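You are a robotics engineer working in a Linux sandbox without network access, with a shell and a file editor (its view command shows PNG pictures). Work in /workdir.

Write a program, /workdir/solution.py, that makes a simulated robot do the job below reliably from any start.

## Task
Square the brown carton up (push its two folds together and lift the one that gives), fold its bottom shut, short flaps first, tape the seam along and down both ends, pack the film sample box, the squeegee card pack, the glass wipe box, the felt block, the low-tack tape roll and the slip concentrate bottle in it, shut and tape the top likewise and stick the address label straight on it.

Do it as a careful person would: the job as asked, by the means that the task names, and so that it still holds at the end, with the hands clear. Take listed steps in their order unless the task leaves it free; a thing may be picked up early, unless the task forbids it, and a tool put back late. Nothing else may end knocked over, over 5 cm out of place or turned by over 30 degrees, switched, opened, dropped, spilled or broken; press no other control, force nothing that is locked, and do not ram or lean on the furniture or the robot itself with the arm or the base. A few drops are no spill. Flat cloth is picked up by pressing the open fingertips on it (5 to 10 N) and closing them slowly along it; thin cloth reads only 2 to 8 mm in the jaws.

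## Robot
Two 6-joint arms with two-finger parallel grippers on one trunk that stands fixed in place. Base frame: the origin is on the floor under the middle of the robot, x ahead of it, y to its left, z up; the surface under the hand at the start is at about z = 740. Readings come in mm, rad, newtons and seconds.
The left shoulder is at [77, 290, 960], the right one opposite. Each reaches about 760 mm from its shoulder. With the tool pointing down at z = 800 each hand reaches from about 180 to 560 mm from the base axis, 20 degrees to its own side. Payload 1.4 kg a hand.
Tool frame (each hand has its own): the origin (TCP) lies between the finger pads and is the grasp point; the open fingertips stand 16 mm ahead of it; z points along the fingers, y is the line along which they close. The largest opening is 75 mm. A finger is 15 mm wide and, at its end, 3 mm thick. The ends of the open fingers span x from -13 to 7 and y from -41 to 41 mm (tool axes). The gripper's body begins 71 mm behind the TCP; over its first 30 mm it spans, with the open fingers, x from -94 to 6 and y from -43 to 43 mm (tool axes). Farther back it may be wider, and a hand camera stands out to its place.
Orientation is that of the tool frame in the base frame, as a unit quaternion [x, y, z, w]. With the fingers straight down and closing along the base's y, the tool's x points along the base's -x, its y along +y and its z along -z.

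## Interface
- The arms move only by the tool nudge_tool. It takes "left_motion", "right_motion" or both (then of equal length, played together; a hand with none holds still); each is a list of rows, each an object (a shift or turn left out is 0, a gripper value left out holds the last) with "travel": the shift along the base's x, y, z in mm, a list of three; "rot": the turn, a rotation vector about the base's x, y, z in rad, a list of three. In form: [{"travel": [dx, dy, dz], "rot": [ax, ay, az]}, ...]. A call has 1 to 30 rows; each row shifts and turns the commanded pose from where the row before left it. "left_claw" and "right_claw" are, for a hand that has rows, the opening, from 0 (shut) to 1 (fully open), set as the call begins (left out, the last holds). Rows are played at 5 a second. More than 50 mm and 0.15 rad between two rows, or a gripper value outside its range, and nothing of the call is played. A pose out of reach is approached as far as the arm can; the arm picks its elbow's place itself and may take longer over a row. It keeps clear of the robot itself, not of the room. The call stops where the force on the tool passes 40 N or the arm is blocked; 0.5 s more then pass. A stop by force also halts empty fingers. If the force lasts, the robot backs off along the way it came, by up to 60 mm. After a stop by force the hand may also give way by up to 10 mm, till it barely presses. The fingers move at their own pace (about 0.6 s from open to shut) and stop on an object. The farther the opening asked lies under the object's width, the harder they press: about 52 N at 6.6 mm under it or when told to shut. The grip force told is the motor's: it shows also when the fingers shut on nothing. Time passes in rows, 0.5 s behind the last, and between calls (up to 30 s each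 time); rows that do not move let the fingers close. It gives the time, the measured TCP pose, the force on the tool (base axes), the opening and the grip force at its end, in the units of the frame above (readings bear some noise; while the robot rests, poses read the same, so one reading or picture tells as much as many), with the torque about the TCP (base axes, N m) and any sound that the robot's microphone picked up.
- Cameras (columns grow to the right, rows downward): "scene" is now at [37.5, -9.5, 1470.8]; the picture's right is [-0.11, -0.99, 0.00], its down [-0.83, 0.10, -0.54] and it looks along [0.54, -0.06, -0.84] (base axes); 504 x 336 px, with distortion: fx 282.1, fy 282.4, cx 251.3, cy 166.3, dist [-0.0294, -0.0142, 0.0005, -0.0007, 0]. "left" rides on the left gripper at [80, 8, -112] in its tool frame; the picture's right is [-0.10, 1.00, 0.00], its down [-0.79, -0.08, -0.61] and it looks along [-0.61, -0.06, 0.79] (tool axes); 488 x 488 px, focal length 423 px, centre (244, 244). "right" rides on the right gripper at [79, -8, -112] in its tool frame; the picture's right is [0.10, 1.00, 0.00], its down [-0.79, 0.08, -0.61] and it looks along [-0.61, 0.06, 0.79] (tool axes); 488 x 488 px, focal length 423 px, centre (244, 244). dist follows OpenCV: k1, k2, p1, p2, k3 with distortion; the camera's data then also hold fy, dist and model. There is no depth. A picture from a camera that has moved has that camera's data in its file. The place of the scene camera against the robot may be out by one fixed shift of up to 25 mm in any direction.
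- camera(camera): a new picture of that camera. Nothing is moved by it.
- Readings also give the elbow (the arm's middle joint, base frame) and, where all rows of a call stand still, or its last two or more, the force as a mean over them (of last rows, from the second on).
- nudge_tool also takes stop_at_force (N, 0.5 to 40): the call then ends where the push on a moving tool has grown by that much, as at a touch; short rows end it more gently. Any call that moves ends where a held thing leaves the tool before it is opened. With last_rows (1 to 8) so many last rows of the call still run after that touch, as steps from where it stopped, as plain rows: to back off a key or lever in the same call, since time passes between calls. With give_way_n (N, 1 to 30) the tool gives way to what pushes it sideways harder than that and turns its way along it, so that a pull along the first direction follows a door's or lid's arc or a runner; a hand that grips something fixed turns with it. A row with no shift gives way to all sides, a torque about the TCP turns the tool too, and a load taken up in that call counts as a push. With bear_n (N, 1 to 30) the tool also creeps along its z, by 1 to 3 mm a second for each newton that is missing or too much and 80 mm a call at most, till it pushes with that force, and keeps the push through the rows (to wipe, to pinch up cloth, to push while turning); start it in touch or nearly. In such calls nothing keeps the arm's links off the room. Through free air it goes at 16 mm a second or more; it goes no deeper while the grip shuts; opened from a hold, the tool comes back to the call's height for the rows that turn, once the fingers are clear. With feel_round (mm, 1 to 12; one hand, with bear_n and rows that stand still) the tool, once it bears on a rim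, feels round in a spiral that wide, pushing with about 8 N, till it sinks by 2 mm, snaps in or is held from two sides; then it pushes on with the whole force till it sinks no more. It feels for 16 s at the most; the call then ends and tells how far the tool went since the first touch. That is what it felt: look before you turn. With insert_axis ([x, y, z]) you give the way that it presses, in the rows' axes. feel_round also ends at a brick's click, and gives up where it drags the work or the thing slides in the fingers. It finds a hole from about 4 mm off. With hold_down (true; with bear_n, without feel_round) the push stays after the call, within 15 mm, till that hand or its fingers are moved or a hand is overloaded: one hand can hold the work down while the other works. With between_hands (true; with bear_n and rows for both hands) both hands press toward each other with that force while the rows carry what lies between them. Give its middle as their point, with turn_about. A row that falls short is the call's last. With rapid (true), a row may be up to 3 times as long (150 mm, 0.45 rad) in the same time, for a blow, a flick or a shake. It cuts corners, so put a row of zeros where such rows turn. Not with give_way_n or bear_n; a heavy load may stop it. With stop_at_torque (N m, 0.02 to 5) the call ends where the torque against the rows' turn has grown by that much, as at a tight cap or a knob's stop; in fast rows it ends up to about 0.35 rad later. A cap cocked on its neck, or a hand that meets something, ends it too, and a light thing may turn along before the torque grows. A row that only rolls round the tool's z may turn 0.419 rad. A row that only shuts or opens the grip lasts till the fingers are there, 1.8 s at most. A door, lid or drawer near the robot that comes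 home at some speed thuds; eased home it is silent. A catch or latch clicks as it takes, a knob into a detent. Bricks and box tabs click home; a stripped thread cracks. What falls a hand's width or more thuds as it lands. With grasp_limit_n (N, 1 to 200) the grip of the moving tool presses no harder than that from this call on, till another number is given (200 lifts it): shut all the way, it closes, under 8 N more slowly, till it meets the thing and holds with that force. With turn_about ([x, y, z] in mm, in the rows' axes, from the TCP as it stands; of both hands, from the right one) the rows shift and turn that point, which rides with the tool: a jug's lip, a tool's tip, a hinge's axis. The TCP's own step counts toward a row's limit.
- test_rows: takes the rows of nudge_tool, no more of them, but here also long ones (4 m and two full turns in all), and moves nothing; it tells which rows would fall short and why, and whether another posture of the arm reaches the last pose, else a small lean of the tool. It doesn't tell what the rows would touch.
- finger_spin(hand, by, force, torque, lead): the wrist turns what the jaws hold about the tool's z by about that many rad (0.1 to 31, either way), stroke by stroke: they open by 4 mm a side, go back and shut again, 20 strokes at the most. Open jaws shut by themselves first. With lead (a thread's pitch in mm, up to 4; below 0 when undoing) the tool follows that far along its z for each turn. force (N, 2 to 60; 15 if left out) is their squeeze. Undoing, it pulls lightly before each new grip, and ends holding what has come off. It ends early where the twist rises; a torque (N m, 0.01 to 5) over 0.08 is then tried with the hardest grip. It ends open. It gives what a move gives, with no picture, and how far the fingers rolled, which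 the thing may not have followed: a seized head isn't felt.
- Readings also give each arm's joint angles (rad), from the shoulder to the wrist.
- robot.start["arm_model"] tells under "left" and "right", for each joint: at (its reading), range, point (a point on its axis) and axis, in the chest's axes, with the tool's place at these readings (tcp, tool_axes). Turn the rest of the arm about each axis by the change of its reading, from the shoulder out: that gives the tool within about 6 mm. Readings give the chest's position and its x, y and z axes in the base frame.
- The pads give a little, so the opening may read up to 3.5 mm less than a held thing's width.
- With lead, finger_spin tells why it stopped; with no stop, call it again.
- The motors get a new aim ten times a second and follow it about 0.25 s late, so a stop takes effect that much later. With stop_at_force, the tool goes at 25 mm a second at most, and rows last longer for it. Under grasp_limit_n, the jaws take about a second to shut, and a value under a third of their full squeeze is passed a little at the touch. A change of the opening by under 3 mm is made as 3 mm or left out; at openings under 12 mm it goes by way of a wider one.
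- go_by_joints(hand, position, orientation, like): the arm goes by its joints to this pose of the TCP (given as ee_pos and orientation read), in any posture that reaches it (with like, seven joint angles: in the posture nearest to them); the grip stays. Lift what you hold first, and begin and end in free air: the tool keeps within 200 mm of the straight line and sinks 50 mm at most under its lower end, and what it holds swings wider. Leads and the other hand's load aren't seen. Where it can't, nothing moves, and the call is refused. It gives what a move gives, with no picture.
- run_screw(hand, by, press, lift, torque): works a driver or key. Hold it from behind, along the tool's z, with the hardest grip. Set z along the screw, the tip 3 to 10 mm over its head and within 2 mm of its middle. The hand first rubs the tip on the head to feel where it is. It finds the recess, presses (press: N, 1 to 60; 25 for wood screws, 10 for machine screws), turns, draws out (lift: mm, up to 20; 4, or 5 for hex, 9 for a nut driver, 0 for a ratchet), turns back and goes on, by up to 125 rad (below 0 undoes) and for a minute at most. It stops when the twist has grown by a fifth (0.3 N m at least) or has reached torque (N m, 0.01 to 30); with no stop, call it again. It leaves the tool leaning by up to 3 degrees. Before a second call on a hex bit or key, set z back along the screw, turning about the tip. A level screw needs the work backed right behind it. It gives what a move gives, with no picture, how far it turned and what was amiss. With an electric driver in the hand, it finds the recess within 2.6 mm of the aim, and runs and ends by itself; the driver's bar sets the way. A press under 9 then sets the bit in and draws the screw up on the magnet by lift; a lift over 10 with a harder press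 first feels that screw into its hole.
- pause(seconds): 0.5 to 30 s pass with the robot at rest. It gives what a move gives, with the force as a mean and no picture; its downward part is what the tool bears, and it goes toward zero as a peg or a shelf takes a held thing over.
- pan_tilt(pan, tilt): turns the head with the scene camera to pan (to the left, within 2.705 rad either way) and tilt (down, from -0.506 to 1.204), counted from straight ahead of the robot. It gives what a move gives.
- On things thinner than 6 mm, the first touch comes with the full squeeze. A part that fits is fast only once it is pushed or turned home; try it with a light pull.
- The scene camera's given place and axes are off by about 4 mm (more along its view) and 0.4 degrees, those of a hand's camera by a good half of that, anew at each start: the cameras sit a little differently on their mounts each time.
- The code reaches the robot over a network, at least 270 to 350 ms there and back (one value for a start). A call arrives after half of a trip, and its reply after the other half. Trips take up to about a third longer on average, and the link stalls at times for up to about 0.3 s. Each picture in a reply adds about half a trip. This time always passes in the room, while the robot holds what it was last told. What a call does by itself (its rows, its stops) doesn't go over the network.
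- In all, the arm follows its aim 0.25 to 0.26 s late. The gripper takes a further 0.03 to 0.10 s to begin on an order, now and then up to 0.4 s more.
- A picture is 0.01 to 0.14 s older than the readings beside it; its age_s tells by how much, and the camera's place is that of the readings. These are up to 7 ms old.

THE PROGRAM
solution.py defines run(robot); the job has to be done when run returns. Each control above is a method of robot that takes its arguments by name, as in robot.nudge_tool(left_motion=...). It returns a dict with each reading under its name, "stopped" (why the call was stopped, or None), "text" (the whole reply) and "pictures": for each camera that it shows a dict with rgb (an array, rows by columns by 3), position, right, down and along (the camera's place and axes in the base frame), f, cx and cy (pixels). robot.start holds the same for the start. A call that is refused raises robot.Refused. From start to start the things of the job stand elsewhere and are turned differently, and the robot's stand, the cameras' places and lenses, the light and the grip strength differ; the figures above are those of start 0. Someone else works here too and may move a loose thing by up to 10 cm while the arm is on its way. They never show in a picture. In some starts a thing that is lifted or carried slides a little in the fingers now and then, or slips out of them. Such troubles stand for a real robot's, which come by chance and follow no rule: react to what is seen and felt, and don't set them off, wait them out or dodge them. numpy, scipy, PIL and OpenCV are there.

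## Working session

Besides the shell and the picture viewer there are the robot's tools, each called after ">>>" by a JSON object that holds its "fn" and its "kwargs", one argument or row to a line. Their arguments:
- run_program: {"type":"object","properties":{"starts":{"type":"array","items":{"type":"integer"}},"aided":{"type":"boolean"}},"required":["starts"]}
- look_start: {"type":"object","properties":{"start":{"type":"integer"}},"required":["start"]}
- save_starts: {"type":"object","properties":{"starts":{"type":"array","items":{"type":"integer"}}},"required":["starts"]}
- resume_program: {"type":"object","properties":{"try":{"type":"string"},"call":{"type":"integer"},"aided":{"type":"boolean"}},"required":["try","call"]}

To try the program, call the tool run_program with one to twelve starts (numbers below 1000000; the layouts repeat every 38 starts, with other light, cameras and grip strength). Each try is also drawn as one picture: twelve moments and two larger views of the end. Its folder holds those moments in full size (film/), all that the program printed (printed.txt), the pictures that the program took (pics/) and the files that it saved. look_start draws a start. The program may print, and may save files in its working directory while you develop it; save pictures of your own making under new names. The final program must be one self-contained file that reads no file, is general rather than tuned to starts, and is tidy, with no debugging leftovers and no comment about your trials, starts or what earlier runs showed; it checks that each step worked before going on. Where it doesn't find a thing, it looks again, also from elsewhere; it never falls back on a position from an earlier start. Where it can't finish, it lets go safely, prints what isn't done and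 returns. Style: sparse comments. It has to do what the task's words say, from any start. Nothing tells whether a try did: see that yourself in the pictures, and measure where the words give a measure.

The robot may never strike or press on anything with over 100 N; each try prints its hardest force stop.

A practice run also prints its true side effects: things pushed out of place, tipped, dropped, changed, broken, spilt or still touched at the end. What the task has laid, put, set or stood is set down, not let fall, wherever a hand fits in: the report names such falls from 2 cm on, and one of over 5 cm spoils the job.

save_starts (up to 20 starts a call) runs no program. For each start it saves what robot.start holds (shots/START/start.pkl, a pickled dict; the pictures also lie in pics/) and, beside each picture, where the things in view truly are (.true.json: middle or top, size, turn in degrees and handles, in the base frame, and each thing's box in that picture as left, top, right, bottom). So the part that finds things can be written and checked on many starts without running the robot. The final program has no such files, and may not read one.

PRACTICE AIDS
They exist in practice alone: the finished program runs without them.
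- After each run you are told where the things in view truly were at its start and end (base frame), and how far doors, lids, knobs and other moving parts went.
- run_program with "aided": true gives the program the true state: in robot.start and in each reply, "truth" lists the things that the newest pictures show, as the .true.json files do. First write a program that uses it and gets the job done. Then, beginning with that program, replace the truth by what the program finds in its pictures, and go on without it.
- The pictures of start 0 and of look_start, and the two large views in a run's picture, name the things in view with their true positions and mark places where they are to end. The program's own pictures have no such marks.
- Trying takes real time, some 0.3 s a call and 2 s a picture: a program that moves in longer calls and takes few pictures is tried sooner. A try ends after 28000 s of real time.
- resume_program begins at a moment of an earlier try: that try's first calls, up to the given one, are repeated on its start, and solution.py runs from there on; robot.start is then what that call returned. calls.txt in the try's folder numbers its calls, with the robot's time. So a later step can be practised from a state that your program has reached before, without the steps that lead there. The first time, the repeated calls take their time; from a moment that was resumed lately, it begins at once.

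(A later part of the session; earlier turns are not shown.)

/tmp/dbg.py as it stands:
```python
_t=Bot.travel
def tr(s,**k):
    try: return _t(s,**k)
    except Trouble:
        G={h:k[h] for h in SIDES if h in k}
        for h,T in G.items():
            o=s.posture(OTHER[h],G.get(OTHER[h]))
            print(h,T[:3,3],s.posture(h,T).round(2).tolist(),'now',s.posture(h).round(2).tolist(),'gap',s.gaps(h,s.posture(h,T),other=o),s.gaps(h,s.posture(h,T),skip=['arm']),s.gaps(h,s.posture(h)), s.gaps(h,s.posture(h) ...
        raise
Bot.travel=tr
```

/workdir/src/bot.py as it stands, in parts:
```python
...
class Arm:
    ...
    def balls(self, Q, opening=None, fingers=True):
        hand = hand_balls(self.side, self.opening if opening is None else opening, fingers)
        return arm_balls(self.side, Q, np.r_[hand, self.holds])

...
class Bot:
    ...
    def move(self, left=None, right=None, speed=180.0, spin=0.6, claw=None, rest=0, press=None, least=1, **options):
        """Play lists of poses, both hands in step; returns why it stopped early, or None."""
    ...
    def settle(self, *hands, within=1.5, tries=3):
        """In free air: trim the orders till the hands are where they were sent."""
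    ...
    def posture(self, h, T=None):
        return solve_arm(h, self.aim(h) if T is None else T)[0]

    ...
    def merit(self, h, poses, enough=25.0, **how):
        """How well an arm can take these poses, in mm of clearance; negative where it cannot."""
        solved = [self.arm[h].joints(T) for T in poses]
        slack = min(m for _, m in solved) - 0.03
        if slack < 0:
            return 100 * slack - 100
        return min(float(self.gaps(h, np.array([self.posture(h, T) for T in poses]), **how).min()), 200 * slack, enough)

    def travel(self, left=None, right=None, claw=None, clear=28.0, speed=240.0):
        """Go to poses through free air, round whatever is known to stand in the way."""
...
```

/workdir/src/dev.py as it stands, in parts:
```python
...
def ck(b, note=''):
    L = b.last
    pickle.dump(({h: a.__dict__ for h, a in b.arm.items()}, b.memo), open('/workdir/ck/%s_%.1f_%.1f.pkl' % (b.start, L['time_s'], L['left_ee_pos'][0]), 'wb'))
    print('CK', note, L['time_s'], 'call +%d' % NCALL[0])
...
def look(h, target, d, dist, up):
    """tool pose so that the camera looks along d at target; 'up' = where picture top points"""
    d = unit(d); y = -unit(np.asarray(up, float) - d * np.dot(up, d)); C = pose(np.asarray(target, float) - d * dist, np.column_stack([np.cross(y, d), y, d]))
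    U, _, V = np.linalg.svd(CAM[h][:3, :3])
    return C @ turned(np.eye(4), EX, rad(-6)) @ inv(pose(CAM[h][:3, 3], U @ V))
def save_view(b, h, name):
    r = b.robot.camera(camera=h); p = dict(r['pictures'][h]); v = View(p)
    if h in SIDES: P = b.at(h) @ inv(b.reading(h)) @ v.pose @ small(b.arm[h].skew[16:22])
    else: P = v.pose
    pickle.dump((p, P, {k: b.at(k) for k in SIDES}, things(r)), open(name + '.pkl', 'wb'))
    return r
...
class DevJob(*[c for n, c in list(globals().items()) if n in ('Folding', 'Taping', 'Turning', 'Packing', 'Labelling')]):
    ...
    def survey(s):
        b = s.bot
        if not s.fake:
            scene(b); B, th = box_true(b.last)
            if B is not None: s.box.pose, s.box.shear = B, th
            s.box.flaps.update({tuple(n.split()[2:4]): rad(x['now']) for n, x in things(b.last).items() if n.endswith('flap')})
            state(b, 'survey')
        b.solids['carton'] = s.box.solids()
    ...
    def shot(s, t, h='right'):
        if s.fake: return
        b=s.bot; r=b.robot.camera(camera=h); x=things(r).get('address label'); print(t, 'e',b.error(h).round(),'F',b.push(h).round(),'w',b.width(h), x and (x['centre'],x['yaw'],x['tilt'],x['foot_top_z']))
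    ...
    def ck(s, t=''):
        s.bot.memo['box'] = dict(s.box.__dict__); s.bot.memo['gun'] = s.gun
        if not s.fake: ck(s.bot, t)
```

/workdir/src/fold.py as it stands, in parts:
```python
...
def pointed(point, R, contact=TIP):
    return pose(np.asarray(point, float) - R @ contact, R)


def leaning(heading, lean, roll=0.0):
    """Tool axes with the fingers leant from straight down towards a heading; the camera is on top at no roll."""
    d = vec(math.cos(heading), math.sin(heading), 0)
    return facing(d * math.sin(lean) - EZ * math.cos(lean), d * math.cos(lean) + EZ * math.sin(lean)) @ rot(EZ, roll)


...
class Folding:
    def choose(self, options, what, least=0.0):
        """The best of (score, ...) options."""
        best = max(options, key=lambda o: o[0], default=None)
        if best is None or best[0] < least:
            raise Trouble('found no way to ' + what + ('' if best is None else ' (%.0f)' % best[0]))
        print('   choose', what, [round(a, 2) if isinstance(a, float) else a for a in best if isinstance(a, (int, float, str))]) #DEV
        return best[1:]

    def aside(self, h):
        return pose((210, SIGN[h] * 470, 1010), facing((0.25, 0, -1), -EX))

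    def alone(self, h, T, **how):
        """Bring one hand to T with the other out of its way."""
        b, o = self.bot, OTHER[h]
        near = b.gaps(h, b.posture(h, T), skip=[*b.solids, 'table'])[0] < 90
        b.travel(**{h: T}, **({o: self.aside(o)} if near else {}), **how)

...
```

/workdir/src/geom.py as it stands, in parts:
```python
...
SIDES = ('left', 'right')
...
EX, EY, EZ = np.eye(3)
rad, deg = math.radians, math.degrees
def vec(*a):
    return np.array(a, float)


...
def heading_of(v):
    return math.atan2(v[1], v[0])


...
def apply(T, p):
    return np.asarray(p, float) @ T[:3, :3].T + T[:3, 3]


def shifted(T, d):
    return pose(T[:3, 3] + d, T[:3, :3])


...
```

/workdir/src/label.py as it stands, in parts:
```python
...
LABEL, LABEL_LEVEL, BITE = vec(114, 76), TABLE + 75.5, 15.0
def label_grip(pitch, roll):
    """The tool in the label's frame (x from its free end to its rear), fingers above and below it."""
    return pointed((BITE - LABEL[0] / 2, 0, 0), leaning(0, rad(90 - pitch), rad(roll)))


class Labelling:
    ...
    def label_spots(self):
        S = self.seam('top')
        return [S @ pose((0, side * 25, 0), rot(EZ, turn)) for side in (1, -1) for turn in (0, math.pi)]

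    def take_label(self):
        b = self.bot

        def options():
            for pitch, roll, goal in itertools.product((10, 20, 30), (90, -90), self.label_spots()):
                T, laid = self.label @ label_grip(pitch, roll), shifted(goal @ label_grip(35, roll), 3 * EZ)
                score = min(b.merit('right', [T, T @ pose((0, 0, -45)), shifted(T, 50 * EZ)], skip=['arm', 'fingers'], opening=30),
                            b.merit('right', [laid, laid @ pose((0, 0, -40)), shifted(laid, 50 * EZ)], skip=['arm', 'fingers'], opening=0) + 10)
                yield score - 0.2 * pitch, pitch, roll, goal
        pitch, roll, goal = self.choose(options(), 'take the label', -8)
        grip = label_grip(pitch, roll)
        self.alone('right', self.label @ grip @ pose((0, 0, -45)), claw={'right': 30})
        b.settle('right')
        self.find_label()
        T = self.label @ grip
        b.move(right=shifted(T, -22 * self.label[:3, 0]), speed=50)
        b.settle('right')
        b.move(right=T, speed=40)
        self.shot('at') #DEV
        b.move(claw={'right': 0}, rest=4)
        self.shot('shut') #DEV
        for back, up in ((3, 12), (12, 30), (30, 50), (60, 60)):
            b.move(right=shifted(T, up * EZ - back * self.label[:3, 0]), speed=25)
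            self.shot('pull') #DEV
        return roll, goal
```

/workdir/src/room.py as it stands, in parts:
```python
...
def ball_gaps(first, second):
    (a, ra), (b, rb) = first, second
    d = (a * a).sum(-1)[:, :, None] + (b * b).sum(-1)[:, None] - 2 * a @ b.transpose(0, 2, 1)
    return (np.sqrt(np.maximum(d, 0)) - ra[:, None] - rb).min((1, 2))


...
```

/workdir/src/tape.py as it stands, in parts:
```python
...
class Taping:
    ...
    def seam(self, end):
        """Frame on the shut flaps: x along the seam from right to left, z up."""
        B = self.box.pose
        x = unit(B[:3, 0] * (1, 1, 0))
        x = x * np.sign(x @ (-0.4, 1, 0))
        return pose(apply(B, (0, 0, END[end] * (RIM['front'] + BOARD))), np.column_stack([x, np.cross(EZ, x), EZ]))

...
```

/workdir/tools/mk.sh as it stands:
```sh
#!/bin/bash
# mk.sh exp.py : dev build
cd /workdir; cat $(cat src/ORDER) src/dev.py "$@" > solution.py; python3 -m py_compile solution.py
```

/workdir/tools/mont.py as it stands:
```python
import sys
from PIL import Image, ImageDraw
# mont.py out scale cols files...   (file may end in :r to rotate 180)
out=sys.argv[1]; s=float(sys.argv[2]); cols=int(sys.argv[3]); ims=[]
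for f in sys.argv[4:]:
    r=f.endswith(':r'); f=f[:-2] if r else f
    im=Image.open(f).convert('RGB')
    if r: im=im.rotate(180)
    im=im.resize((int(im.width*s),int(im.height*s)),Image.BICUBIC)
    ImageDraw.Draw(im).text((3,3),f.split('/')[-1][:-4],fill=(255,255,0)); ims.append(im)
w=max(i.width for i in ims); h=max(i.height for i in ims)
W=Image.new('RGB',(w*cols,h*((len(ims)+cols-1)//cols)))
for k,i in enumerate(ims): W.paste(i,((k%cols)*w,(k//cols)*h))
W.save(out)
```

>>> {"fn": "resume_program", "kwargs": {
  "try": "052_start15",
  "call": 666,
  "aided": true
}}

```text
start 15: the program ran to its end; ended at 1176 s after 22 calls; force stops 0; side effects: kit label is still touched; picture: runs/053_start15/film.png
truly, at the start (base frame, mm): brown carton middle [445.0, 35.0, 742.0], turned -90.0 degrees; film sample box middle [599.0, 401.0, 758.0], turned -113.0 degrees; brown carton inside top [400.0, 35.0, 818.0], turned -90.0 degrees; squeegee card pack middle [481.0, 327.0, 749.0], turned 11.0 degrees; glass wipe box middle [629.0, 127.0, 754.0], turned 49.0 degrees; felt block middle [365.0, 252.0, 752.0], turned 155.0 degrees; low-tack tape roll middle [314.0, 398.0, 749.0], turned 112.0 degrees; slip concentrate bottle middle [697.0, 279.0, 775.0], turned -142.0 degrees; brown carton left bottom flap middle [360.0, 70.0, 748.0], turned to 0.0 degrees (shut 90.0, open 0.0); brown carton back bottom flap middle [356.0, -115.0, 751.0], turned to 0.0 degrees (shut 90.0, open 0.0); brown carton front bottom flap middle [356.0, 35.0, 742.0], turned to 0.0 degrees (shut 90.0, open 0.0); brown carton left wall middle [445.0, 70.0, 748.0], turned to 2.0 degrees (shut 90.0, open 0.0); brown carton back wall middle [445.0, -115.0, 751.0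], turned to 178.0 degrees (shut 90.0, open 0.0); brown carton left top flap middle [530.0, 70.0, 748.0], turned to 0.0 degrees (shut 90.0, open 0.0); brown carton front top flap middle [534.0, 35.0, 742.0], turned to 0.0 degrees (shut 90.0, open 0.0); brown carton back top flap middle [534.0, -115.0, 751.0], turned to 0.0 degrees (shut 90.0, open 0.0)
truly, at the end (base frame, mm): brown carton middle [374.0, -109.0, 792.0], turned 146.0 degrees; address label middle [560.0, -288.0, 845.0], turned -90.0 degrees; brown carton right wall middle [322.0, 19.0, 792.0], turned to 87.4 degrees (shut 90.0, open 0.0); red tape gun middle [468.0, -399.0, 769.0], turned 2.0 degrees; brown carton back top flap middle [434.0, -10.0, 843.0], turned to 90.3 degrees (shut 90.0, open 0.0); brown carton front top flap middle [396.0, -77.0, 843.0], turned to 90.2 degrees (shut 90.0, open 0.0); label feeder middle [656.0, -285.0, 777.0], turned -90.0 degrees; brown carton left wall middle [507.0, -106.0, 792.0], turned to 87.4 degrees (shut 90.0, open 0.0); carton leaflet middle [829.0, 30.0, 873.0], turned -90.0 degrees
truly, parts that move: brown carton left bottom flap turns from 90 (shut) to 0 (open) degrees: 0 at the start, 0 to 0 on the way, 0 at the end; brown carton back bottom flap turns from 90 (shut) to 0 (open) degrees: 0 at the start, 0 to 0 on the way, 0 at the end; brown carton front bottom flap turns from 90 (shut) to 0 (open) degrees: 0 at the start, 0 to 0 on the way, 0 at the end; brown carton left wall turns from 90 (shut) to 0 (open) degrees: 2 at the start, 2 to 87.4 on the way, 87.4 at the end; brown carton back wall turns from 90 (shut) to 0 (open) degrees: 178 at the start, 178 to 178 on the way, 178 at the end; brown carton left top flap turns from 90 (shut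) to 0 (open) degrees: 0 at the start, 0 to 0 on the way, 0 at the end; brown carton front top flap turns from 90 (shut) to 0 (open) degrees: 0 at the start, 0 to 90.2 on the way, 90.2 at the end; brown carton back top flap turns from 90 (shut) to 0 (open) degrees: 0 at the start, 0 to 90.3 on the way, 90.3 at the end
survey 1149s box 414,-43,792 yaw146 sh87 Bt90 Ft90 | l e-3,2,-1 F0,0,-1 r e-1,-4,-4 F0,0,-1 
   choose take the label [13.75, 30, 90]
at e [-1.  1.  1.] F [ 3. -0. -2.] w 30.0 ([630.0, -285.0, 815.0], -90.0, 0, [814.0, 816.0])
shut e [ 3.  1. 11.] F [ 2. -0.  0.] w 0.4 ([634.0, -284.0, 824.0], -90.0, 0, [815.0, 833.0])
pull e [-0. -1.  1.] F [ 4. -1. -1.] w 0.4 ([627.0, -285.0, 825.0], -90.0, 0, [815.0, 834.0])
pull e [-3. -2. -5.] F [ 3. -1. -1.] w 0.4 ([615.0, -288.0, 831.0], -90.0, 15, [815.0, 848.0])
pull e [-2. -3. -4.] F [ 4. -1. -1.] w 0.4 ([594.0, -289.0, 841.0], -90.0, 28, [815.0, 867.0])
pull e [-4. -3. -5.] F [ 1. -1. -1.] w 0.4 ([560.0, -288.0, 845.0], -90.0, 34, [815.0, 876.0])
CK label 1175.3 call +22
```

```bash
cd /workdir; rm -f v/a.png; ls runs/053_start15/pics | grep png | tail -8; python3 tools/mont.py v/a.png 0.8 4 $(ls runs/053_start15/pics/*right.png | tail -6) runs/053_start15/film/11*.png
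```

```text
741_scene.png
742_scene.png
752_right.png
754_right.png
756_right.png
758_right.png
760_right.png
762_right.png
```

View /workdir/v/a.png

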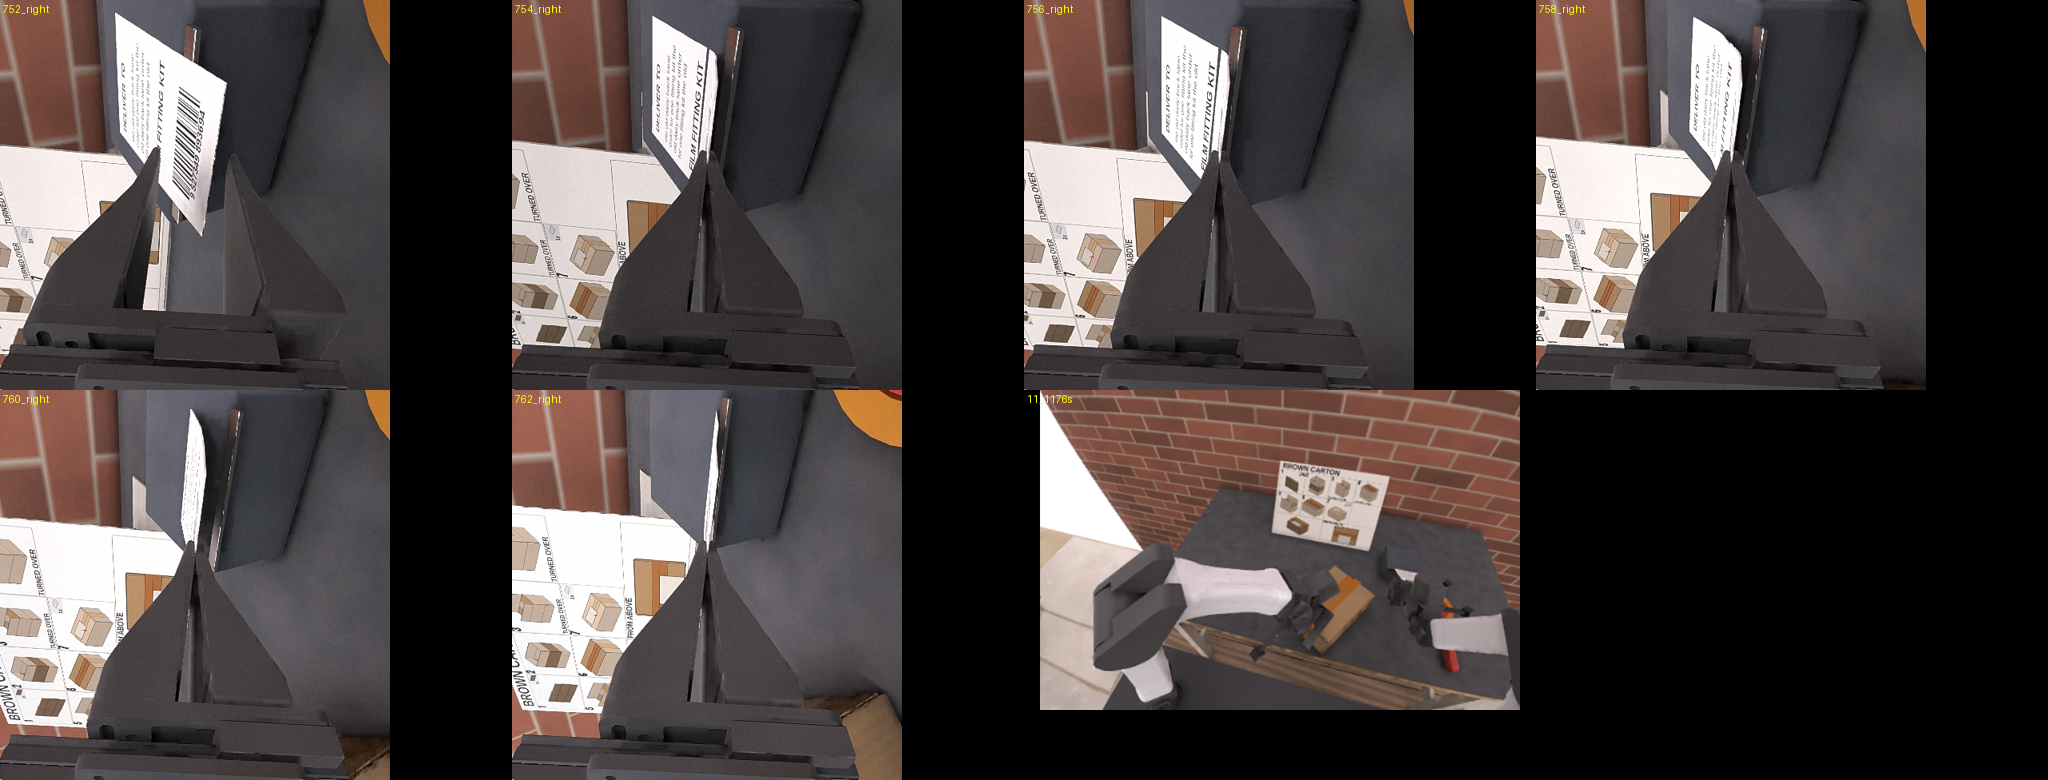

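```bash
cd /workdir
cat > exp/m2.py <<'E'
def run(robot):
    j=DevJob(robot,15); b=j.bot; S=j.seam('top')
    T=max([(b.merit('left',[T],skip=['arm']),i,T) for i,up in enumerate([EZ,-EZ,EY,-EY]) for T in [look('left',vec(790,-40,810),vec(1,-0.1,-0.45),230,up)]])
    b.travel(left=T[2],claw={'left':75}); 
    if not j.fake: save_view(b,'left','poster')
    b.travel(left=j.aside('left'))
    j.stick_label(*b.memo['lab'] if 'lab' in b.memo else (90,j.label_spots()[0])); j.ck('stuck')
    T=max([(b.merit('left',[T],skip=['arm']),i,T) for i,up in enumerate([EX,-EX,EY,-EY]) for T in [look('left',apply(S,(0,0,0)),S[:3,:3]@(-0.6,0,-1),230,up)]])
    j.alone('left',T[2],claw={'left':75}); j.shot('end','left')
E
python3 - <<'E'
s=open('/workdir/src/label.py').read()
s+='''
    def stick_label(self, roll, goal):
        b = self.bot
        length = LABEL[0] - BITE
        along = goal[:3, 0]

        def lowered(height):
            slack = 0.56 * height ** 2 / length
            return shifted(goal @ label_grip(32, roll), (height + 3) * EZ + slack * along)
        sweep = b.arm['right'].balls(b.posture('right', lowered(0)), 0)

        def options():
            for veer, lean, turn in itertools.product((0, 180), (15, 30, 45), (180, 0)):
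                R = leaning(rad(veer), rad(lean), rad(turn))
                poses = [goal @ pointed((x, 0, z), R) for x, z in ((20, 40), (20, 0), (-52, 0), (52, 0))]
                score = b.merit('left', poses, skip=['arm', 'fingers'], opening=50)
                yield min(score, ball_gaps(sweep, b.arm['left'].balls(b.posture('left', poses[1]), 50))[0] - 10), veer, lean, turn, R
        *_, R = self.choose(options(), 'smooth the label')

        def tips(x, z=0):
            return goal @ pointed((x, 0, z), R)
        b.travel(right=lowered(75))
        b.settle('right')
        self.shot('above') #DEV
        for z in (52, 35, 20, 8, 0): #DEV
            b.move(right=lowered(z), speed=30)
            self.shot('lower %d' % z) #DEV
        b.travel(left=tips(20, 40), claw={'left': 50})
        b.settle('left')
        b.move(left=tips(20), speed=40)
        b.move(press={'left': -7 * EZ}, least=3)
        self.shot('held', 'left') #DEV
        b.move(right=lowered(3), claw={'right': 12}, rest=4)
        self.shot('open') #DEV
        b.move(right=shifted(lowered(3), -30 * along), speed=20)
        self.shot('back') #DEV
        b.travel(right=self.aside('right'))
        b.move(left=[tips(-52), tips(52)], speed=35)
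        self.shot('wiped', 'left') #DEV
        b.move(left=tips(52, 30), press={'left': np.zeros(3)}, speed=60)
        self.survey()
'''
open('/workdir/src/label.py','w').write(s)
E
tools/mk.sh /tmp/dbg.py exp/m2.py; python3 tools/dry.py 2>&1| cut -c1-100;  tail -1 runs/053_start15/calls.txt
```

```text
Traceback (most recent call last):
  File "/workdir/tools/dry.py", line 27, in <module>
    F=Fake(); t=time.time(); run(F); print('dry: %d calls, %.0f s sim, %.1f s cpu'%(F.n,F.t,time.tim
                             ~~~^^^
  File "<string>", line 1585, in run
  File "<string>", line 1345, in stick_label
  File "<string>", line 679, in choose
Trouble: found no way to smooth the label (-34)
688 1175.6 s camera
```

```bash
cd /workdir; python3 - <<'E'
s=open('/workdir/src/label.py').read()
old=s[s.index("        def options():\n            for veer, lean, turn"):s.index("        b.travel(right=lowered(75))")]
new='''        def options():
            for veer, lean, turn in itertools.product((0, -30, 30, -60, 60), (15, 30, 45), (180, 90, -90)):
                R = leaning(heading_of(goal[:3, 3] - (60, 300, 0)) + rad(veer), rad(lean), rad(turn))
                poses = [pointed(apply(goal, p), R) for p in ((15, 0, 40), (15, 0, 0), (-52, 25, 0), (-52, -25, 0), (52, 25, 0), (52, -25, 0))]
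                score = b.merit('left', poses, skip=['arm', 'fingers'], opening=0)
                gap = min(ball_gaps(sweep, b.arm['left'].balls(b.posture('left', T), 0))[0] for T in poses[:2])
                yield min(score, gap - 10) - 0.05 * lean, veer, lean, turn, R
        *_, R = self.choose(options(), 'smooth the label')

        def tips(x, y=0, z=0):
            return pointed(apply(goal, (x, y, z)), R)
'''
s=s.replace(old,new)
s=s.replace("b.travel(left=tips(20, 40), claw={'left': 50})","b.travel(left=tips(15, 0, 40), claw={'left': 0})").replace("tips(20)","tips(15)").replace("-7 * EZ","-5 * EZ")
s=s.replace("[tips(-52), tips(52)]","[tips(-50), tips(-50, 25), tips(50, 25), tips(50, -25), tips(-50, -25)]").replace("tips(52, 30)","tips(-50, -25, 30)")
open('/workdir/src/label.py','w').write(s)
E
sed -i "s/    b.travel(left=j.aside('left'))/    b.travel(left=j.aside('left')); print(b.memo['lab'])/" exp/m2.py
tools/mk.sh /tmp/dbg.py exp/m2.py; python3 tools/dry.py 2>&1| cut -c1-100
```

```text
(90, array([[  0.8,   0.6,   0. , 400.3],
       [ -0.6,   0.8,   0. , -64.3],
       [  0. ,   0. ,   1. , 846.3],
       [  0. ,   0. ,   0. ,   1. ]]))
   choose smooth the label [23.5, -60, 30, 180]
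right [ 210. -470. 1010.] [-0.84, -0.2, 1.87, 1.31, 1.39, -0.83] now [1.15, 0.9, 1.33, 1.19, 2.56, 0
Traceback (most recent call last):
  File "/workdir/tools/dry.py", line 27, in <module>
    F=Fake(); t=time.time(); run(F); print('dry: %d calls, %.0f s sim, %.1f s cpu'%(F.n,F.t,time.tim
                             ~~~^^^
  File "<string>", line 1586, in run
  File "<string>", line 1365, in stick_label
  File "<string>", line 1572, in tr
  File "<string>", line 575, in travel
Trouble: no free way for the right arm
```

```bash
cd /workdir; python3 - <<'E'
s=open('/workdir/src/label.py').read()
s=s.replace("""        b.travel(right=self.aside('right'))
""","""        b.move(right=shifted(lowered(3), 40 * EZ - 60 * along), speed=80)
        b.travel(right=self.aside('right'))
""")
open('/workdir/src/label.py','w').write(s)
E
tools/mk.sh /tmp/dbg.py exp/m2.py; python3 tools/dry.py 2>&1| cut -c1-250 | tail -n +5 | head -3
```

```text
   choose smooth the label [23.5, -60, 30, 180]
right [ 210. -470. 1010.] [-0.84, -0.2, 1.87, 1.31, 1.39, -0.83] now [1.22, 0.9, 1.17, 1.44, 2.54, 0.44] gap [127.4] [127.4] [-16.3] [38.7]
Traceback (most recent call last):
```

```bash
cd /workdir; python3 - <<'E'
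s=open('/workdir/src/label.py').read()
old=s[s.index("        b.move(right=lowered(3), claw"):]
new='''        b.move(left=[tips(48), tips(48, 24), tips(5, 24), tips(5, -24), tips(48, -24)], speed=35)
        b.move(left=tips(48, -24, 40), press={'left': np.zeros(3)}, speed=60)
        b.travel(left=self.aside('left'))
        b.move(right=lowered(3), claw={'right': 12}, rest=4)
        self.shot('open') #DEV
        b.move(right=shifted(lowered(3), -30 * along), speed=20)
        self.shot('back') #DEV
        b.travel(right=self.aside('right'))
        b.travel(left=tips(5, 0, 40))
        b.move(left=tips(5), speed=40)
        b.move(press={'left': -5 * EZ}, least=3)
        b.move(left=[tips(-50), tips(-50, 24), tips(5, 24), tips(5, -24), tips(-50, -24)], speed=35)
        self.shot('wiped', 'left') #DEV
        b.move(left=tips(-50, -24, 30), press={'left': np.zeros(3)}, speed=60)
        self.survey()
'''
s=s.replace(old,new)
s=s.replace("poses = [pointed(apply(goal, p), R) for p in ((15, 0, 40), (15, 0, 0),","poses = [pointed(apply(goal, p), R) for p in ((15, 0, 40), (5, 24, 0), (5, -24, 0),").replace("for T in poses[:2])","for T in poses[:3])")
open('/workdir/src/label.py','w').write(s)
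E
sed -i "s/; print(b.memo\['lab'\])//" exp/m2.py; tools/mk.sh /tmp/dbg.py exp/m2.py; python3 tools/dry.py 2>&1| cut -c1-250
```

```text
   choose smooth the label [np.float64(16.86), -60, 30, 180]
dry: 26 calls, 76 s sim, 1.4 s cpu
```

>>> {"fn": "resume_program", "kwargs": {
  "try": "053_start15",
  "call": 688,
  "aided": true
}}

```text
start 15: the program ran to its end; ended at 1256 s after 43 calls; force stops 0; side effects: none; picture: runs/054_start15/film.png
truly, at the start (base frame, mm): brown carton middle [445.0, 35.0, 742.0], turned -90.0 degrees; film sample box middle [599.0, 401.0, 758.0], turned -113.0 degrees; brown carton inside top [400.0, 35.0, 818.0], turned -90.0 degrees; squeegee card pack middle [481.0, 327.0, 749.0], turned 11.0 degrees; glass wipe box middle [629.0, 127.0, 754.0], turned 49.0 degrees; felt block middle [365.0, 252.0, 752.0], turned 155.0 degrees; low-tack tape roll middle [314.0, 398.0, 749.0], turned 112.0 degrees; slip concentrate bottle middle [697.0, 279.0, 775.0], turned -142.0 degrees; brown carton left bottom flap middle [360.0, 70.0, 748.0], turned to 0.0 degrees (shut 90.0, open 0.0); brown carton back bottom flap middle [356.0, -115.0, 751.0], turned to 0.0 degrees (shut 90.0, open 0.0); brown carton front bottom flap middle [356.0, 35.0, 742.0], turned to 0.0 degrees (shut 90.0, open 0.0); brown carton left wall middle [445.0, 70.0, 748.0], turned to 2.0 degrees (shut 90.0, open 0.0); brown carton back wall middle [445.0, -115.0, 751.0], turned to 178.0 degrees (shut 90.0, open 0.0); brown carton left top flap middle [530.0, 70.0, 748.0], turned to 0.0 degrees (shut 90.0, open 0.0); brown carton front top flap middle [534.0, 35.0, 742.0], turned to 0.0 degrees (shut 90.0, open 0.0); brown carton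 back top flap middle [534.0, -115.0, 751.0], turned to 0.0 degrees (shut 90.0, open 0.0)
truly, at the end (base frame, mm): brown carton middle [354.0, -99.0, 792.0], turned 148.0 degrees; address label middle [373.0, -60.0, 845.0], turned -124.0 degrees; brown carton back top flap middle [409.0, 3.0, 843.0], turned to 90.0 degrees (shut 90.0, open 0.0); brown carton front top flap middle [374.0, -66.0, 843.0], turned to 90.2 degrees (shut 90.0, open 0.0); brown carton right top flap middle [330.0, 9.0, 839.0], turned to 89.9 degrees (shut 90.0, open 0.0); brown carton back wall middle [429.0, 35.0, 792.0], turned to 92.6 degrees (shut 90.0, open 0.0); brown carton right wall middle [297.0, 28.0, 792.0], turned to 87.4 degrees (shut 90.0, open 0.0); brown carton left wall middle [487.0, -91.0, 792.0], turned to 87.4 degrees (shut 90.0, open 0.0); red tape gun middle [468.0, -399.0, 769.0], turned 2.0 degrees; label feeder middle [656.0, -285.0, 777.0], turned -90.0 degrees; carton leaflet middle [829.0, 30.0, 873.0], turned -90.0 degrees
truly, parts that move: brown carton left bottom flap turns from 90 (shut) to 0 (open) degrees: 0 at the start, 0 to 0 on the way, 0 at the end; brown carton back bottom flap turns from 90 (shut) to 0 (open) degrees: 0 at the start, 0 to 0 on the way, 0 at the end; brown carton front bottom flap turns from 90 (shut) to 0 (open) degrees: 0 at the start, 0 to 0 on the way, 0 at the end; brown carton left wall turns from 90 (shut) to 0 (open) degrees: 2 at the start, 2 to 87.4 on the way, 87.4 at the end; brown carton back wall turns from 90 (shut) to 0 (open) degrees: 178 at the start, 92.6 to 178 on the way, 92.6 at the end; brown carton left top flap turns from 90 (shut) to 0 (open) degrees: 0 at the start, 0 to 0 on the way, 0 at the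 end; brown carton front top flap turns from 90 (shut) to 0 (open) degrees: 0 at the start, 0 to 90.2 on the way, 90.2 at the end; brown carton back top flap turns from 90 (shut) to 0 (open) degrees: 0 at the start, 0 to 90.3 on the way, 90 at the end
survey 1176s box 414,-43,792 yaw146 sh87 Bt90 Ft90 Rt90 | l e-4,3,-3 F0,0,-2 r e-4,-3,-5 F1,-1,-1 
   choose smooth the label [np.float64(16.86), -60, 30, 180]
above e [-1.  0. -0.] F [-0.  0. -0.] w 0.4 ([417.0, -75.0, 892.0], -124.0, 45, [854.0, 930.0])
lower 52 e [-0. -4.  0.] F [ 1. -0. -1.] w 0.4 ([407.0, -74.0, 876.0], -124.0, 35, [844.0, 907.0])
lower 35 e [-1. -3. -0.] F [ 1.  0. -1.] w 0.4 ([404.0, -70.0, 867.0], -124.0, 23, [844.0, 890.0])
lower 20 e [ 0. -2.  1.] F [ 1. -0. -0.] w 0.4 ([403.0, -67.0, 860.0], -124.0, 14, [845.0, 876.0])
lower 8 e [ 0. -2.  2.] F [ 1. -0. -0.] w 0.4 ([402.0, -67.0, 855.0], -124.0, 0, [845.0, 865.0])
lower 0 e [ 1. -2. 10.] F [-0. -0.  1.] w 0.4 ([402.0, -67.0, 855.0], -124.0, 0, [845.0, 865.0])
held e [-1. -0.  2.] F [-0. -0.  6.] w 0.0 ([402.0, -67.0, 855.0], -124.0, 0, [845.0, 865.0])
   >> [1216.4] left hand out of reach, approached as far as the arm can: row 4 (row 4: the arm would meet the other arm; short by 7.0 mm and 0.0 rad)
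   >> [1217.4] left hand out of reach, approached as far as the arm can: row 1 (row 1: the arm would meet the other arm; short by 11.0 mm and 0.017 rad)
open e [ 1. -0.  3.] F [1. 1. 0.] w 12.1 ([401.0, -64.0, 850.0], -123.0, 4, [845.0, 856.0])
back e [ 0. -3.  1.] F [ 1. -0. -1.] w 12.1 ([401.0, -63.0, 845.0], -123.0, 0, [845.0, 846.0])
wiped e [58.  1.  1.] F [ 9. -0.  1.] w 0.0 ([400.0, -60.0, 845.0], -123.0, 0, [845.0, 845.0])
survey 1252s box 391,-32,792 yaw148 sh87 Bt90 Ft90 Rt89 | l e17,7,-28 F5,-3,-11 r e-1,-3,0 F0,0,0 
CK stuck 1252.1 call +41
end e [ 10.   7. -26.] F [ 6.  1. -6.] w 74.9 ([373.0, -60.0, 845.0], -124.0, 0, [845.0, 845.0])
```

```bash
cd /workdir; rm -f v/a.png; ls runs/054_start15/pics | grep -E "(left|right).png" | tail -12 | tr '\n' ' '; python3 tools/mont.py v/a.png 0.7 4 $(ls runs/054_start15/pics/*.png | grep -E "left|right" | tail -12)
```

```text
768_left.png 772_right.png 774_right.png 776_right.png 778_right.png 780_right.png 782_right.png 789_left.png 794_right.png 796_right.png 804_left.png 808_left.png 
```

View /workdir/v/a.png

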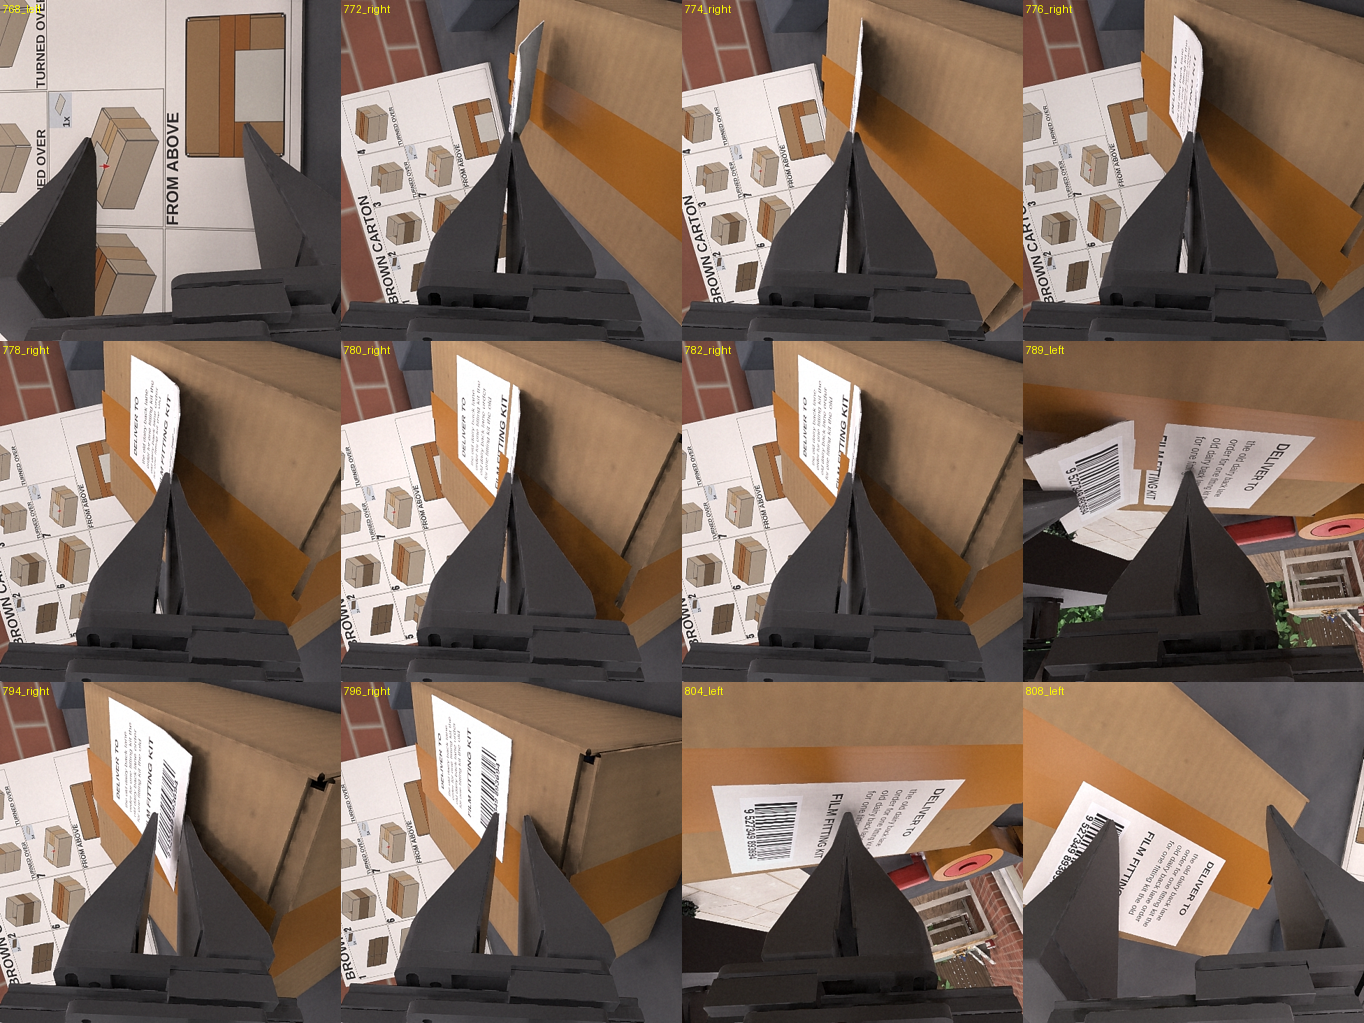

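```bash
cd /workdir
python3 - <<'E'
s=open('/workdir/src/label.py').read()
old=s[s.index("    def stick_label"):]
new='''    def stick_label(self, roll, goal):
        b, along = self.bot, goal[:3, 0]

        def lowered(height):
            return shifted(goal @ label_grip(32, roll), (height + 3) * EZ + 0.56 * height ** 2 / (LABEL[0] - BITE) * along)
        self.alone('right', lowered(75))
        b.settle('right')
        b.move(right=[lowered(z) for z in (52, 35, 20, 8, 3)], speed=25, rest=3)
        b.move(right=lowered(6), claw={'right': 12}, rest=4)
        b.move(right=shifted(lowered(6), -32 * along), speed=20)
        b.move(right=shifted(lowered(6), 45 * EZ - 45 * along), speed=80)

    def dab_label(self, L):
        b = self.bot

        def options():
            for h, veer, lean, roll in itertools.product(SIDES, (0, 180), (10, 25, 40), (180, 0)):
                R = leaning(rad(veer), rad(lean), rad(roll))
                poses = [L @ pointed((x, 0, z), R) for x in (-50, 50) for z in (0, 35)]
                yield b.merit(h, poses, skip=['arm', 'fingers'], opening=38) - 0.1 * lean, h, veer, lean, R
        h, _, _, R = self.choose(options(), 'press the label on')
        self.alone(h, L @ pointed((50, 0, 35), R), claw={h: 38})
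        for x in np.linspace(50, -50, 8):
            b.move(**{h: L @ pointed((x, 0, 12), R)}, press={h: np.zeros(3)}, speed=60, least=2)
            b.move(**{h: L @ pointed((x, 0, 0), R)}, press={h: -7 * EZ}, least=3, rest=1)
            b.move(**{h: L @ pointed((x, 0, 12), R)}, press={h: np.zeros(3)}, least=2)
        b.move(**{h: L @ pointed((-50, 0, 45), R)})
'''
s=s.replace(old,new).replace("side * 25","side * 29").replace("opening=30","opening=24").replace("claw={'right': 30}","claw={'right': 24}")
open('/workdir/src/label.py','w').write(s)
E
rm -f v/a.png; python3 tools/mont.py v/a.png 1.0 3 shots/21/pics/000_scene.png shots/33/pics/000_scene.png shots/13/pics/000_scene.png shots/17/pics/000_scene.png shots/30/pics/000_scene.png shots/12/pics/000_scene.png
```

```text
(no output)
```

View /workdir/v/a.png

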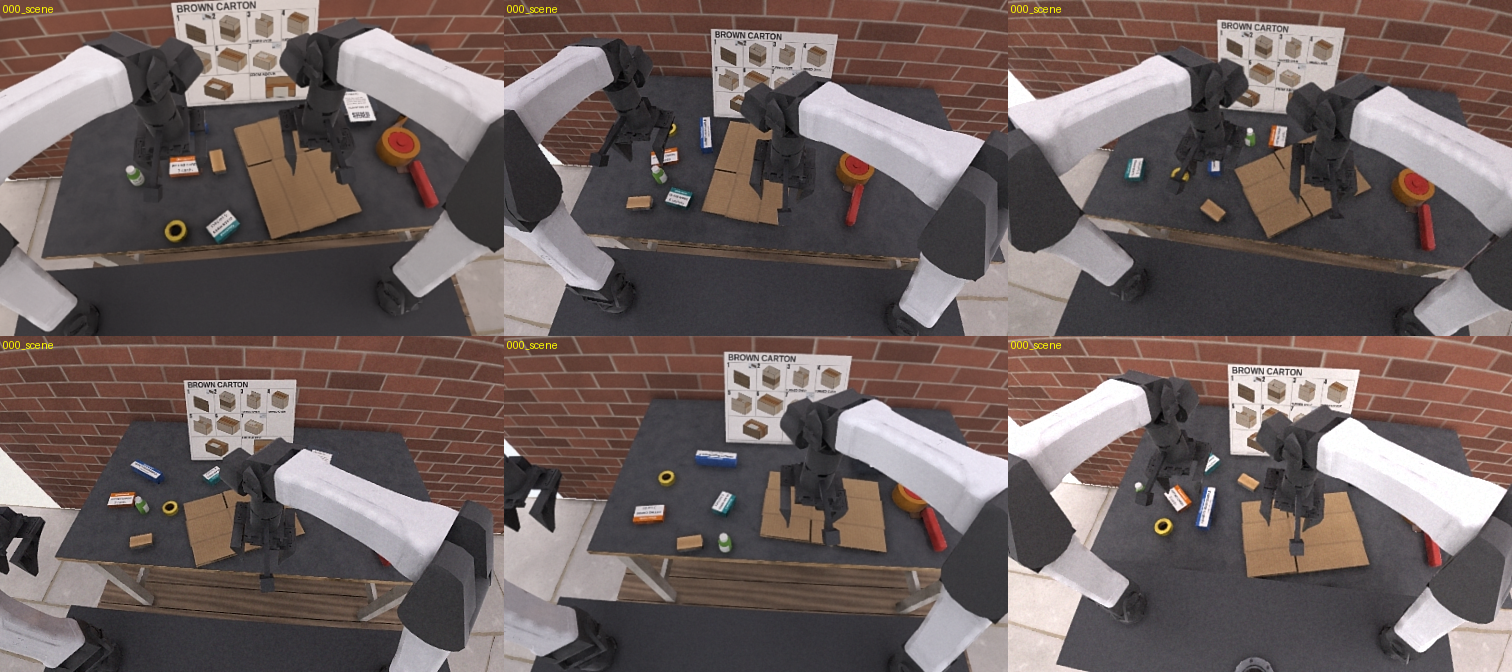

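```bash
cd /workdir; cat tools/fitcal.py; cat runs/006_start15/solution.py | tail -42; cat tools/layouts.py | head -30
```

```text
exec(open('/workdir/tools/lib.py').read())
def model(g):
    zl,zb,hl,hs,ex,fl=g
    def z(x): return zl+(zb-zl)*min(1,(x+110)/150)
    S=[]  # a,b,outward,kind
    def add(a,b,o,k): S.append((vec(*a,z(a[0])),vec(*b,z(b[0])),vec(*o,0),k))
    add((-110-ex,-42),(-110-ex,42),(-1,0),0); add((260+ex,-45),(260+ex,45),(1,0),0)
    for s in (-1,1):
        add((-100,s*hs),(32,s*hs),(0,s),0); add((50,s*hl),(250,s*hl),(0,s),0)
        add((-110+fl,s*55),(-110+fl,s*115),(-1,0),0); add((260-1.5,s*58),(260-1.5,s*120),(1,0),0)
        add((40,s*55),(40,s*115),(1,0),1)
        add((-100,s*46.8),(32,s*46.8),(0,s),2); add((50,s*50.5),(250,s*50.5),(0,s),2)
    add((40,-40),(40,40),(1,0),2)
    P=[];N=[];Tn=[];K=[];I=[]
    for i,(a,b,o,k) in enumerate(S):
        n=int(np.hypot(*(a-b)[:2])/7)
        for t in np.linspace(0,1,n): P.append(a+(b-a)*t);N.append(o);Tn.append(unit(b-a));K.append(k);I.append(i)
    return map(np.array,(P,N,Tn,K,I))
def gmask(ims):
    sat=np.abs(ims[...,0]-ims[...,2]).max(0)
    return cv2.dilate(cv2.morphologyEx((sat<45).astype(np.uint8),cv2.MORPH_OPEN,np.ones((5,5))),np.ones((9,9)))
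def measure(v,cam,P,N,Tn,K,mask,rng):
    p=v.project(P,cam); t=v.project(P+Tn,cam)-p; t/=np.linalg.norm(t,axis=1,keepdims=True)
    n=np.stack([-t[:,1],t[:,0]],1); n*=np.sign(((v.project(P+N,cam)-p)*n).sum(1))[:,None]
    s=np.arange(-rng-5,rng+5.01,0.5)
    G=p[:,None,None]+n[:,None,None]*s[None,:,None,None]+t[:,None,None]*np.arange(-3,3.1,1.5)[None,None,:,None]
    prof=sample(v.rgb[...,0].copy(),G).mean(2); bad=(sample(mask.astype(np.float32),G).max(2)>0)|~v.inside(G[:,:,2])
    d=-ndimage.gaussian_filter1d(prof,1.6,axis=1,order=1)*2*np.clip(np.roll(prof,3,1)/170,0,1)**2
    l=ndimage.gaussian_filter1d(prof,4,axis=1,order=2)*4
    sc=np.where(K[:,None]==0,d,l); sc[bad]=0; sc[:,:10]=0; sc[:,-10:]=0
    k=sc.argmax(1); ii=np.arange(len(k)); m=sc[ii,k]
    ok=(m>np.array([8,3,0.5])[K])&(k>10)&(k<len(s)-11)&~bad[ii,np.clip(k+4,0,len(s)-1)]&~bad[ii,np.clip(k-4,0,len(s)-1)]
    k=np.clip(k,1,len(s)-2); a,b,c=sc[ii,k-1],sc[ii,k],sc[ii,k+1]
    off=s[k]+0.25*(a-c)/np.minimum(a-2*b+c,-1e-6)
    return p+n*off[:,None],n,ok
def dpose(x): return pose(x[:3],Rotation.from_rotvec(x[3:]/300).as_matrix())
g0=[7.5,12.8,126,122.3,0,3]
res=[];ims=[];allr=[]
for run in sys.argv[1:]:
  C,data=pickle.load(open(f'/workdir/runs/{run}/cal.pkl','rb'))
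  F=pose(vec(*C['centre'][:2],740),rot(EZ,rad(C['yaw'])))
  P,N,Tn,K,I=model(g0); P=apply(F,P); N=N@F[:3,:3].T; Tn=Tn@F[:3,:3].T
  for h in SIDES:
    D=[d for d in data if d['h']==h]; mask=gmask(np.array([d['pic']['rgb'] for d in D]).astype(np.float32))
    for d in D:
        v=View(d['pic']); x=np.zeros(6)
        for rng,fs in ((30,5),(16,3),(8,1.5),(4,0.6),(3,0.4)):
            q,n,ok=measure(v,v.pose@dpose(x),P,N,Tn,K,mask,rng)
            if rng>10: ok&=K<2
            f=lambda x:np.r_[((v.project(P[ok],v.pose@dpose(x))-q[ok])*n[ok]).sum(1),x*(0.15 if rng>10 else 0.01)]
            o=optimize.least_squares(f,x,loss='cauchy',f_scale=fs); x=o.x
        r=f(x)[:-6]; sd=np.sqrt(np.diag(np.linalg.inv(o.jac.T@o.jac)))*0.5
        res.append(dict(run=run,h=h,last=d['last'],cam=v.pose,true=v.pose@dpose(x),n=ok.sum(),mad=np.median(abs(r)),sd=sd,aim=d['aim'],H=o.jac.T@o.jac))
        allr+=list(zip(I[ok],r))
pickle.dump(res,open('/workdir/v/calres.pkl','wb'))
print([ (r['n'].item(),round(float(r['mad']),2)) for r in res[::6]])
allr=np.array(allr); print([round(float(np.median(allr[allr[:,0]==i,1])),2) for i in range(I.max()+1)])
    for n, x in T.items():
        if any(k in n for k in show.split(',')) and 'inside' not in n:
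            n = n.replace('brown carton ', '').replace(' flap', '').replace('bottom', 'B').replace('top', 'T')
            if 'now' in x: o.append('%s %d' % (n, x['now']) + (' c%s' % [int(a) for a in x['centre']] if 'wall' in n else ''))
            else: o.append('%s %s y%d t%d' % (n, [int(a) for a in x['centre']], x['yaw'], x['tilt']))
    print('SNAP', cam, note, 'wall %.0f' % (time.time() - T0), '; '.join(o))
    return r
def run(robot):
    b=Bot(robot); b.log=lambda h:None
    D=facing(-EZ,-EX)
    park={h:pose((200,SIGN[h]*480,1000),D) for h in SIDES}
    b.swing(**park)
    r=snap(b); C=things(r)['brown carton']; data=[]
    yaw=rad(C['yaw']); c=vec(*C['centre'])+75*vec(math.cos(yaw),math.sin(yaw),0)
    pickle.dump(r,open('scene.pkl','wb'))
    rng=np.random.default_rng(int(c[0]+c[1]+1000))
    for h in SIDES:
        Ts=[]
        while len(Ts)<30:
            z=unit(rng.normal(size=3)); x=rng.normal(size=3); R=facing(z,x)
            if z[2]>0.1: continue
            al=R@vec(-0.61,0,0.79)
            if al[2]>-0.55: continue
            cam=c+rng.normal(size=3)*[25,25,0]-al*rng.uniform(330,480)
            T=pose(cam-R@vec(80,0,-112),R); q,m=solve_arm(h,T)
            if m<0.12 or T[2,3]<870 or T[0,3]<230 or T[0,3]>c[0]+120 or T[1,3]*SIGN[h]<-130: continue
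            P=arm_points(h,q)
            if min(P[2][2],P[3][2])<910 or max(P[2][0],P[3][0])>c[0]+170 or P[3][0]<200: continue
            Ts.append((q,T))
        q0=solve_arm(h,b.aim[h])[0]
        while Ts:
            k=int(np.argmin([abs(q-q0).max() for q,T in Ts])); q,T=Ts.pop(k)
            if min(arm_points(h,q0+(q-q0)*t)[4][2,3] for t in np.linspace(0,1,10))<850: continue
            q0=q
            s=b.swing(**{h:T})
            if s: print(s,b.last['text'][-300:]); q0=solve_arm(h,b.aim[h])[0]
            r=robot.camera(camera=h)
            data.append(dict(h=h,last={k:v for k,v in b.last.items() if k not in('pictures','truth')},pic=r['pictures'][h],aim=b.aim[h],truth=things(r)))
        b.move(**{h:shifted(b.aim[h],(0,0,max(0,980-b.aim[h][2,3])))})
        b.swing(**{h:park[h]})
    pickle.dump((C,data),open('cal.pkl','wb'))
    print(len(data),time.time()-T0)
exec(open('/workdir/tools/lib.py').read())
def layout(s):
    T={}
    for c in ('left','right','scene'): T.update({x['name']:x for x in json.load(open('/workdir/shots/%d/pics/000_%s.true.json'%(s,c)))['things']})
    return T
if __name__=='__main__':
    ims=[]; k=0.2
    COL={'film':(0,0,255),'sque':(255,120,0),'glas':(0,150,150),'felt':(120,70,20),'low-':(200,200,0),'slip':(0,160,0),'red ':(255,0,0),'addr':(90,90,90)}
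    for s in range(38):
        T=layout(s); im=np.full((140,250,3),255,np.uint8)
        px=lambda P: np.round(np.c_[(600-P[:,1])*k,(850-P[:,0])*k]*16).astype(np.int32)
        def poly(F,a,b,c,d,col,fill=True):
            p=px(apply(F,[(a,c,0),(b,c,0),(b,d,0),(a,d,0)]))
            cv2.fillPoly(im,[p],col,cv2.LINE_AA,4) if fill else cv2.polylines(im,[p],True,col,1,cv2.LINE_AA,4)
        for n,x in T.items():
            if 'yaw' not in x or 'centre' not in x: continue
            F=pose(x['centre'],rot(EZ,rad(x['yaw'])))
            if n=='brown carton': poly(F,-110,260,-126,126,(225,200,160))
            else: a,b=x['size'][0]/2,x['size'][1]/2; poly(F,-a,a,-b,b,COL[n[:4]])
        poly(pose((440,-70,0),rot(EZ,rad(138))),-113,113,-78,78,(0,0,0),False)
        for y in (300,-300): cv2.circle(im,(int((600-y)*k),int(790*k)),int(470*k),(190,190,190),1)
        cv2.putText(im,str(s),(2,12),0,0.45,(0,0,0)); im[-1]=0; im[:,-1]=0; ims.append(im)
    tile(ims,6,'/workdir/v/a.png')
```

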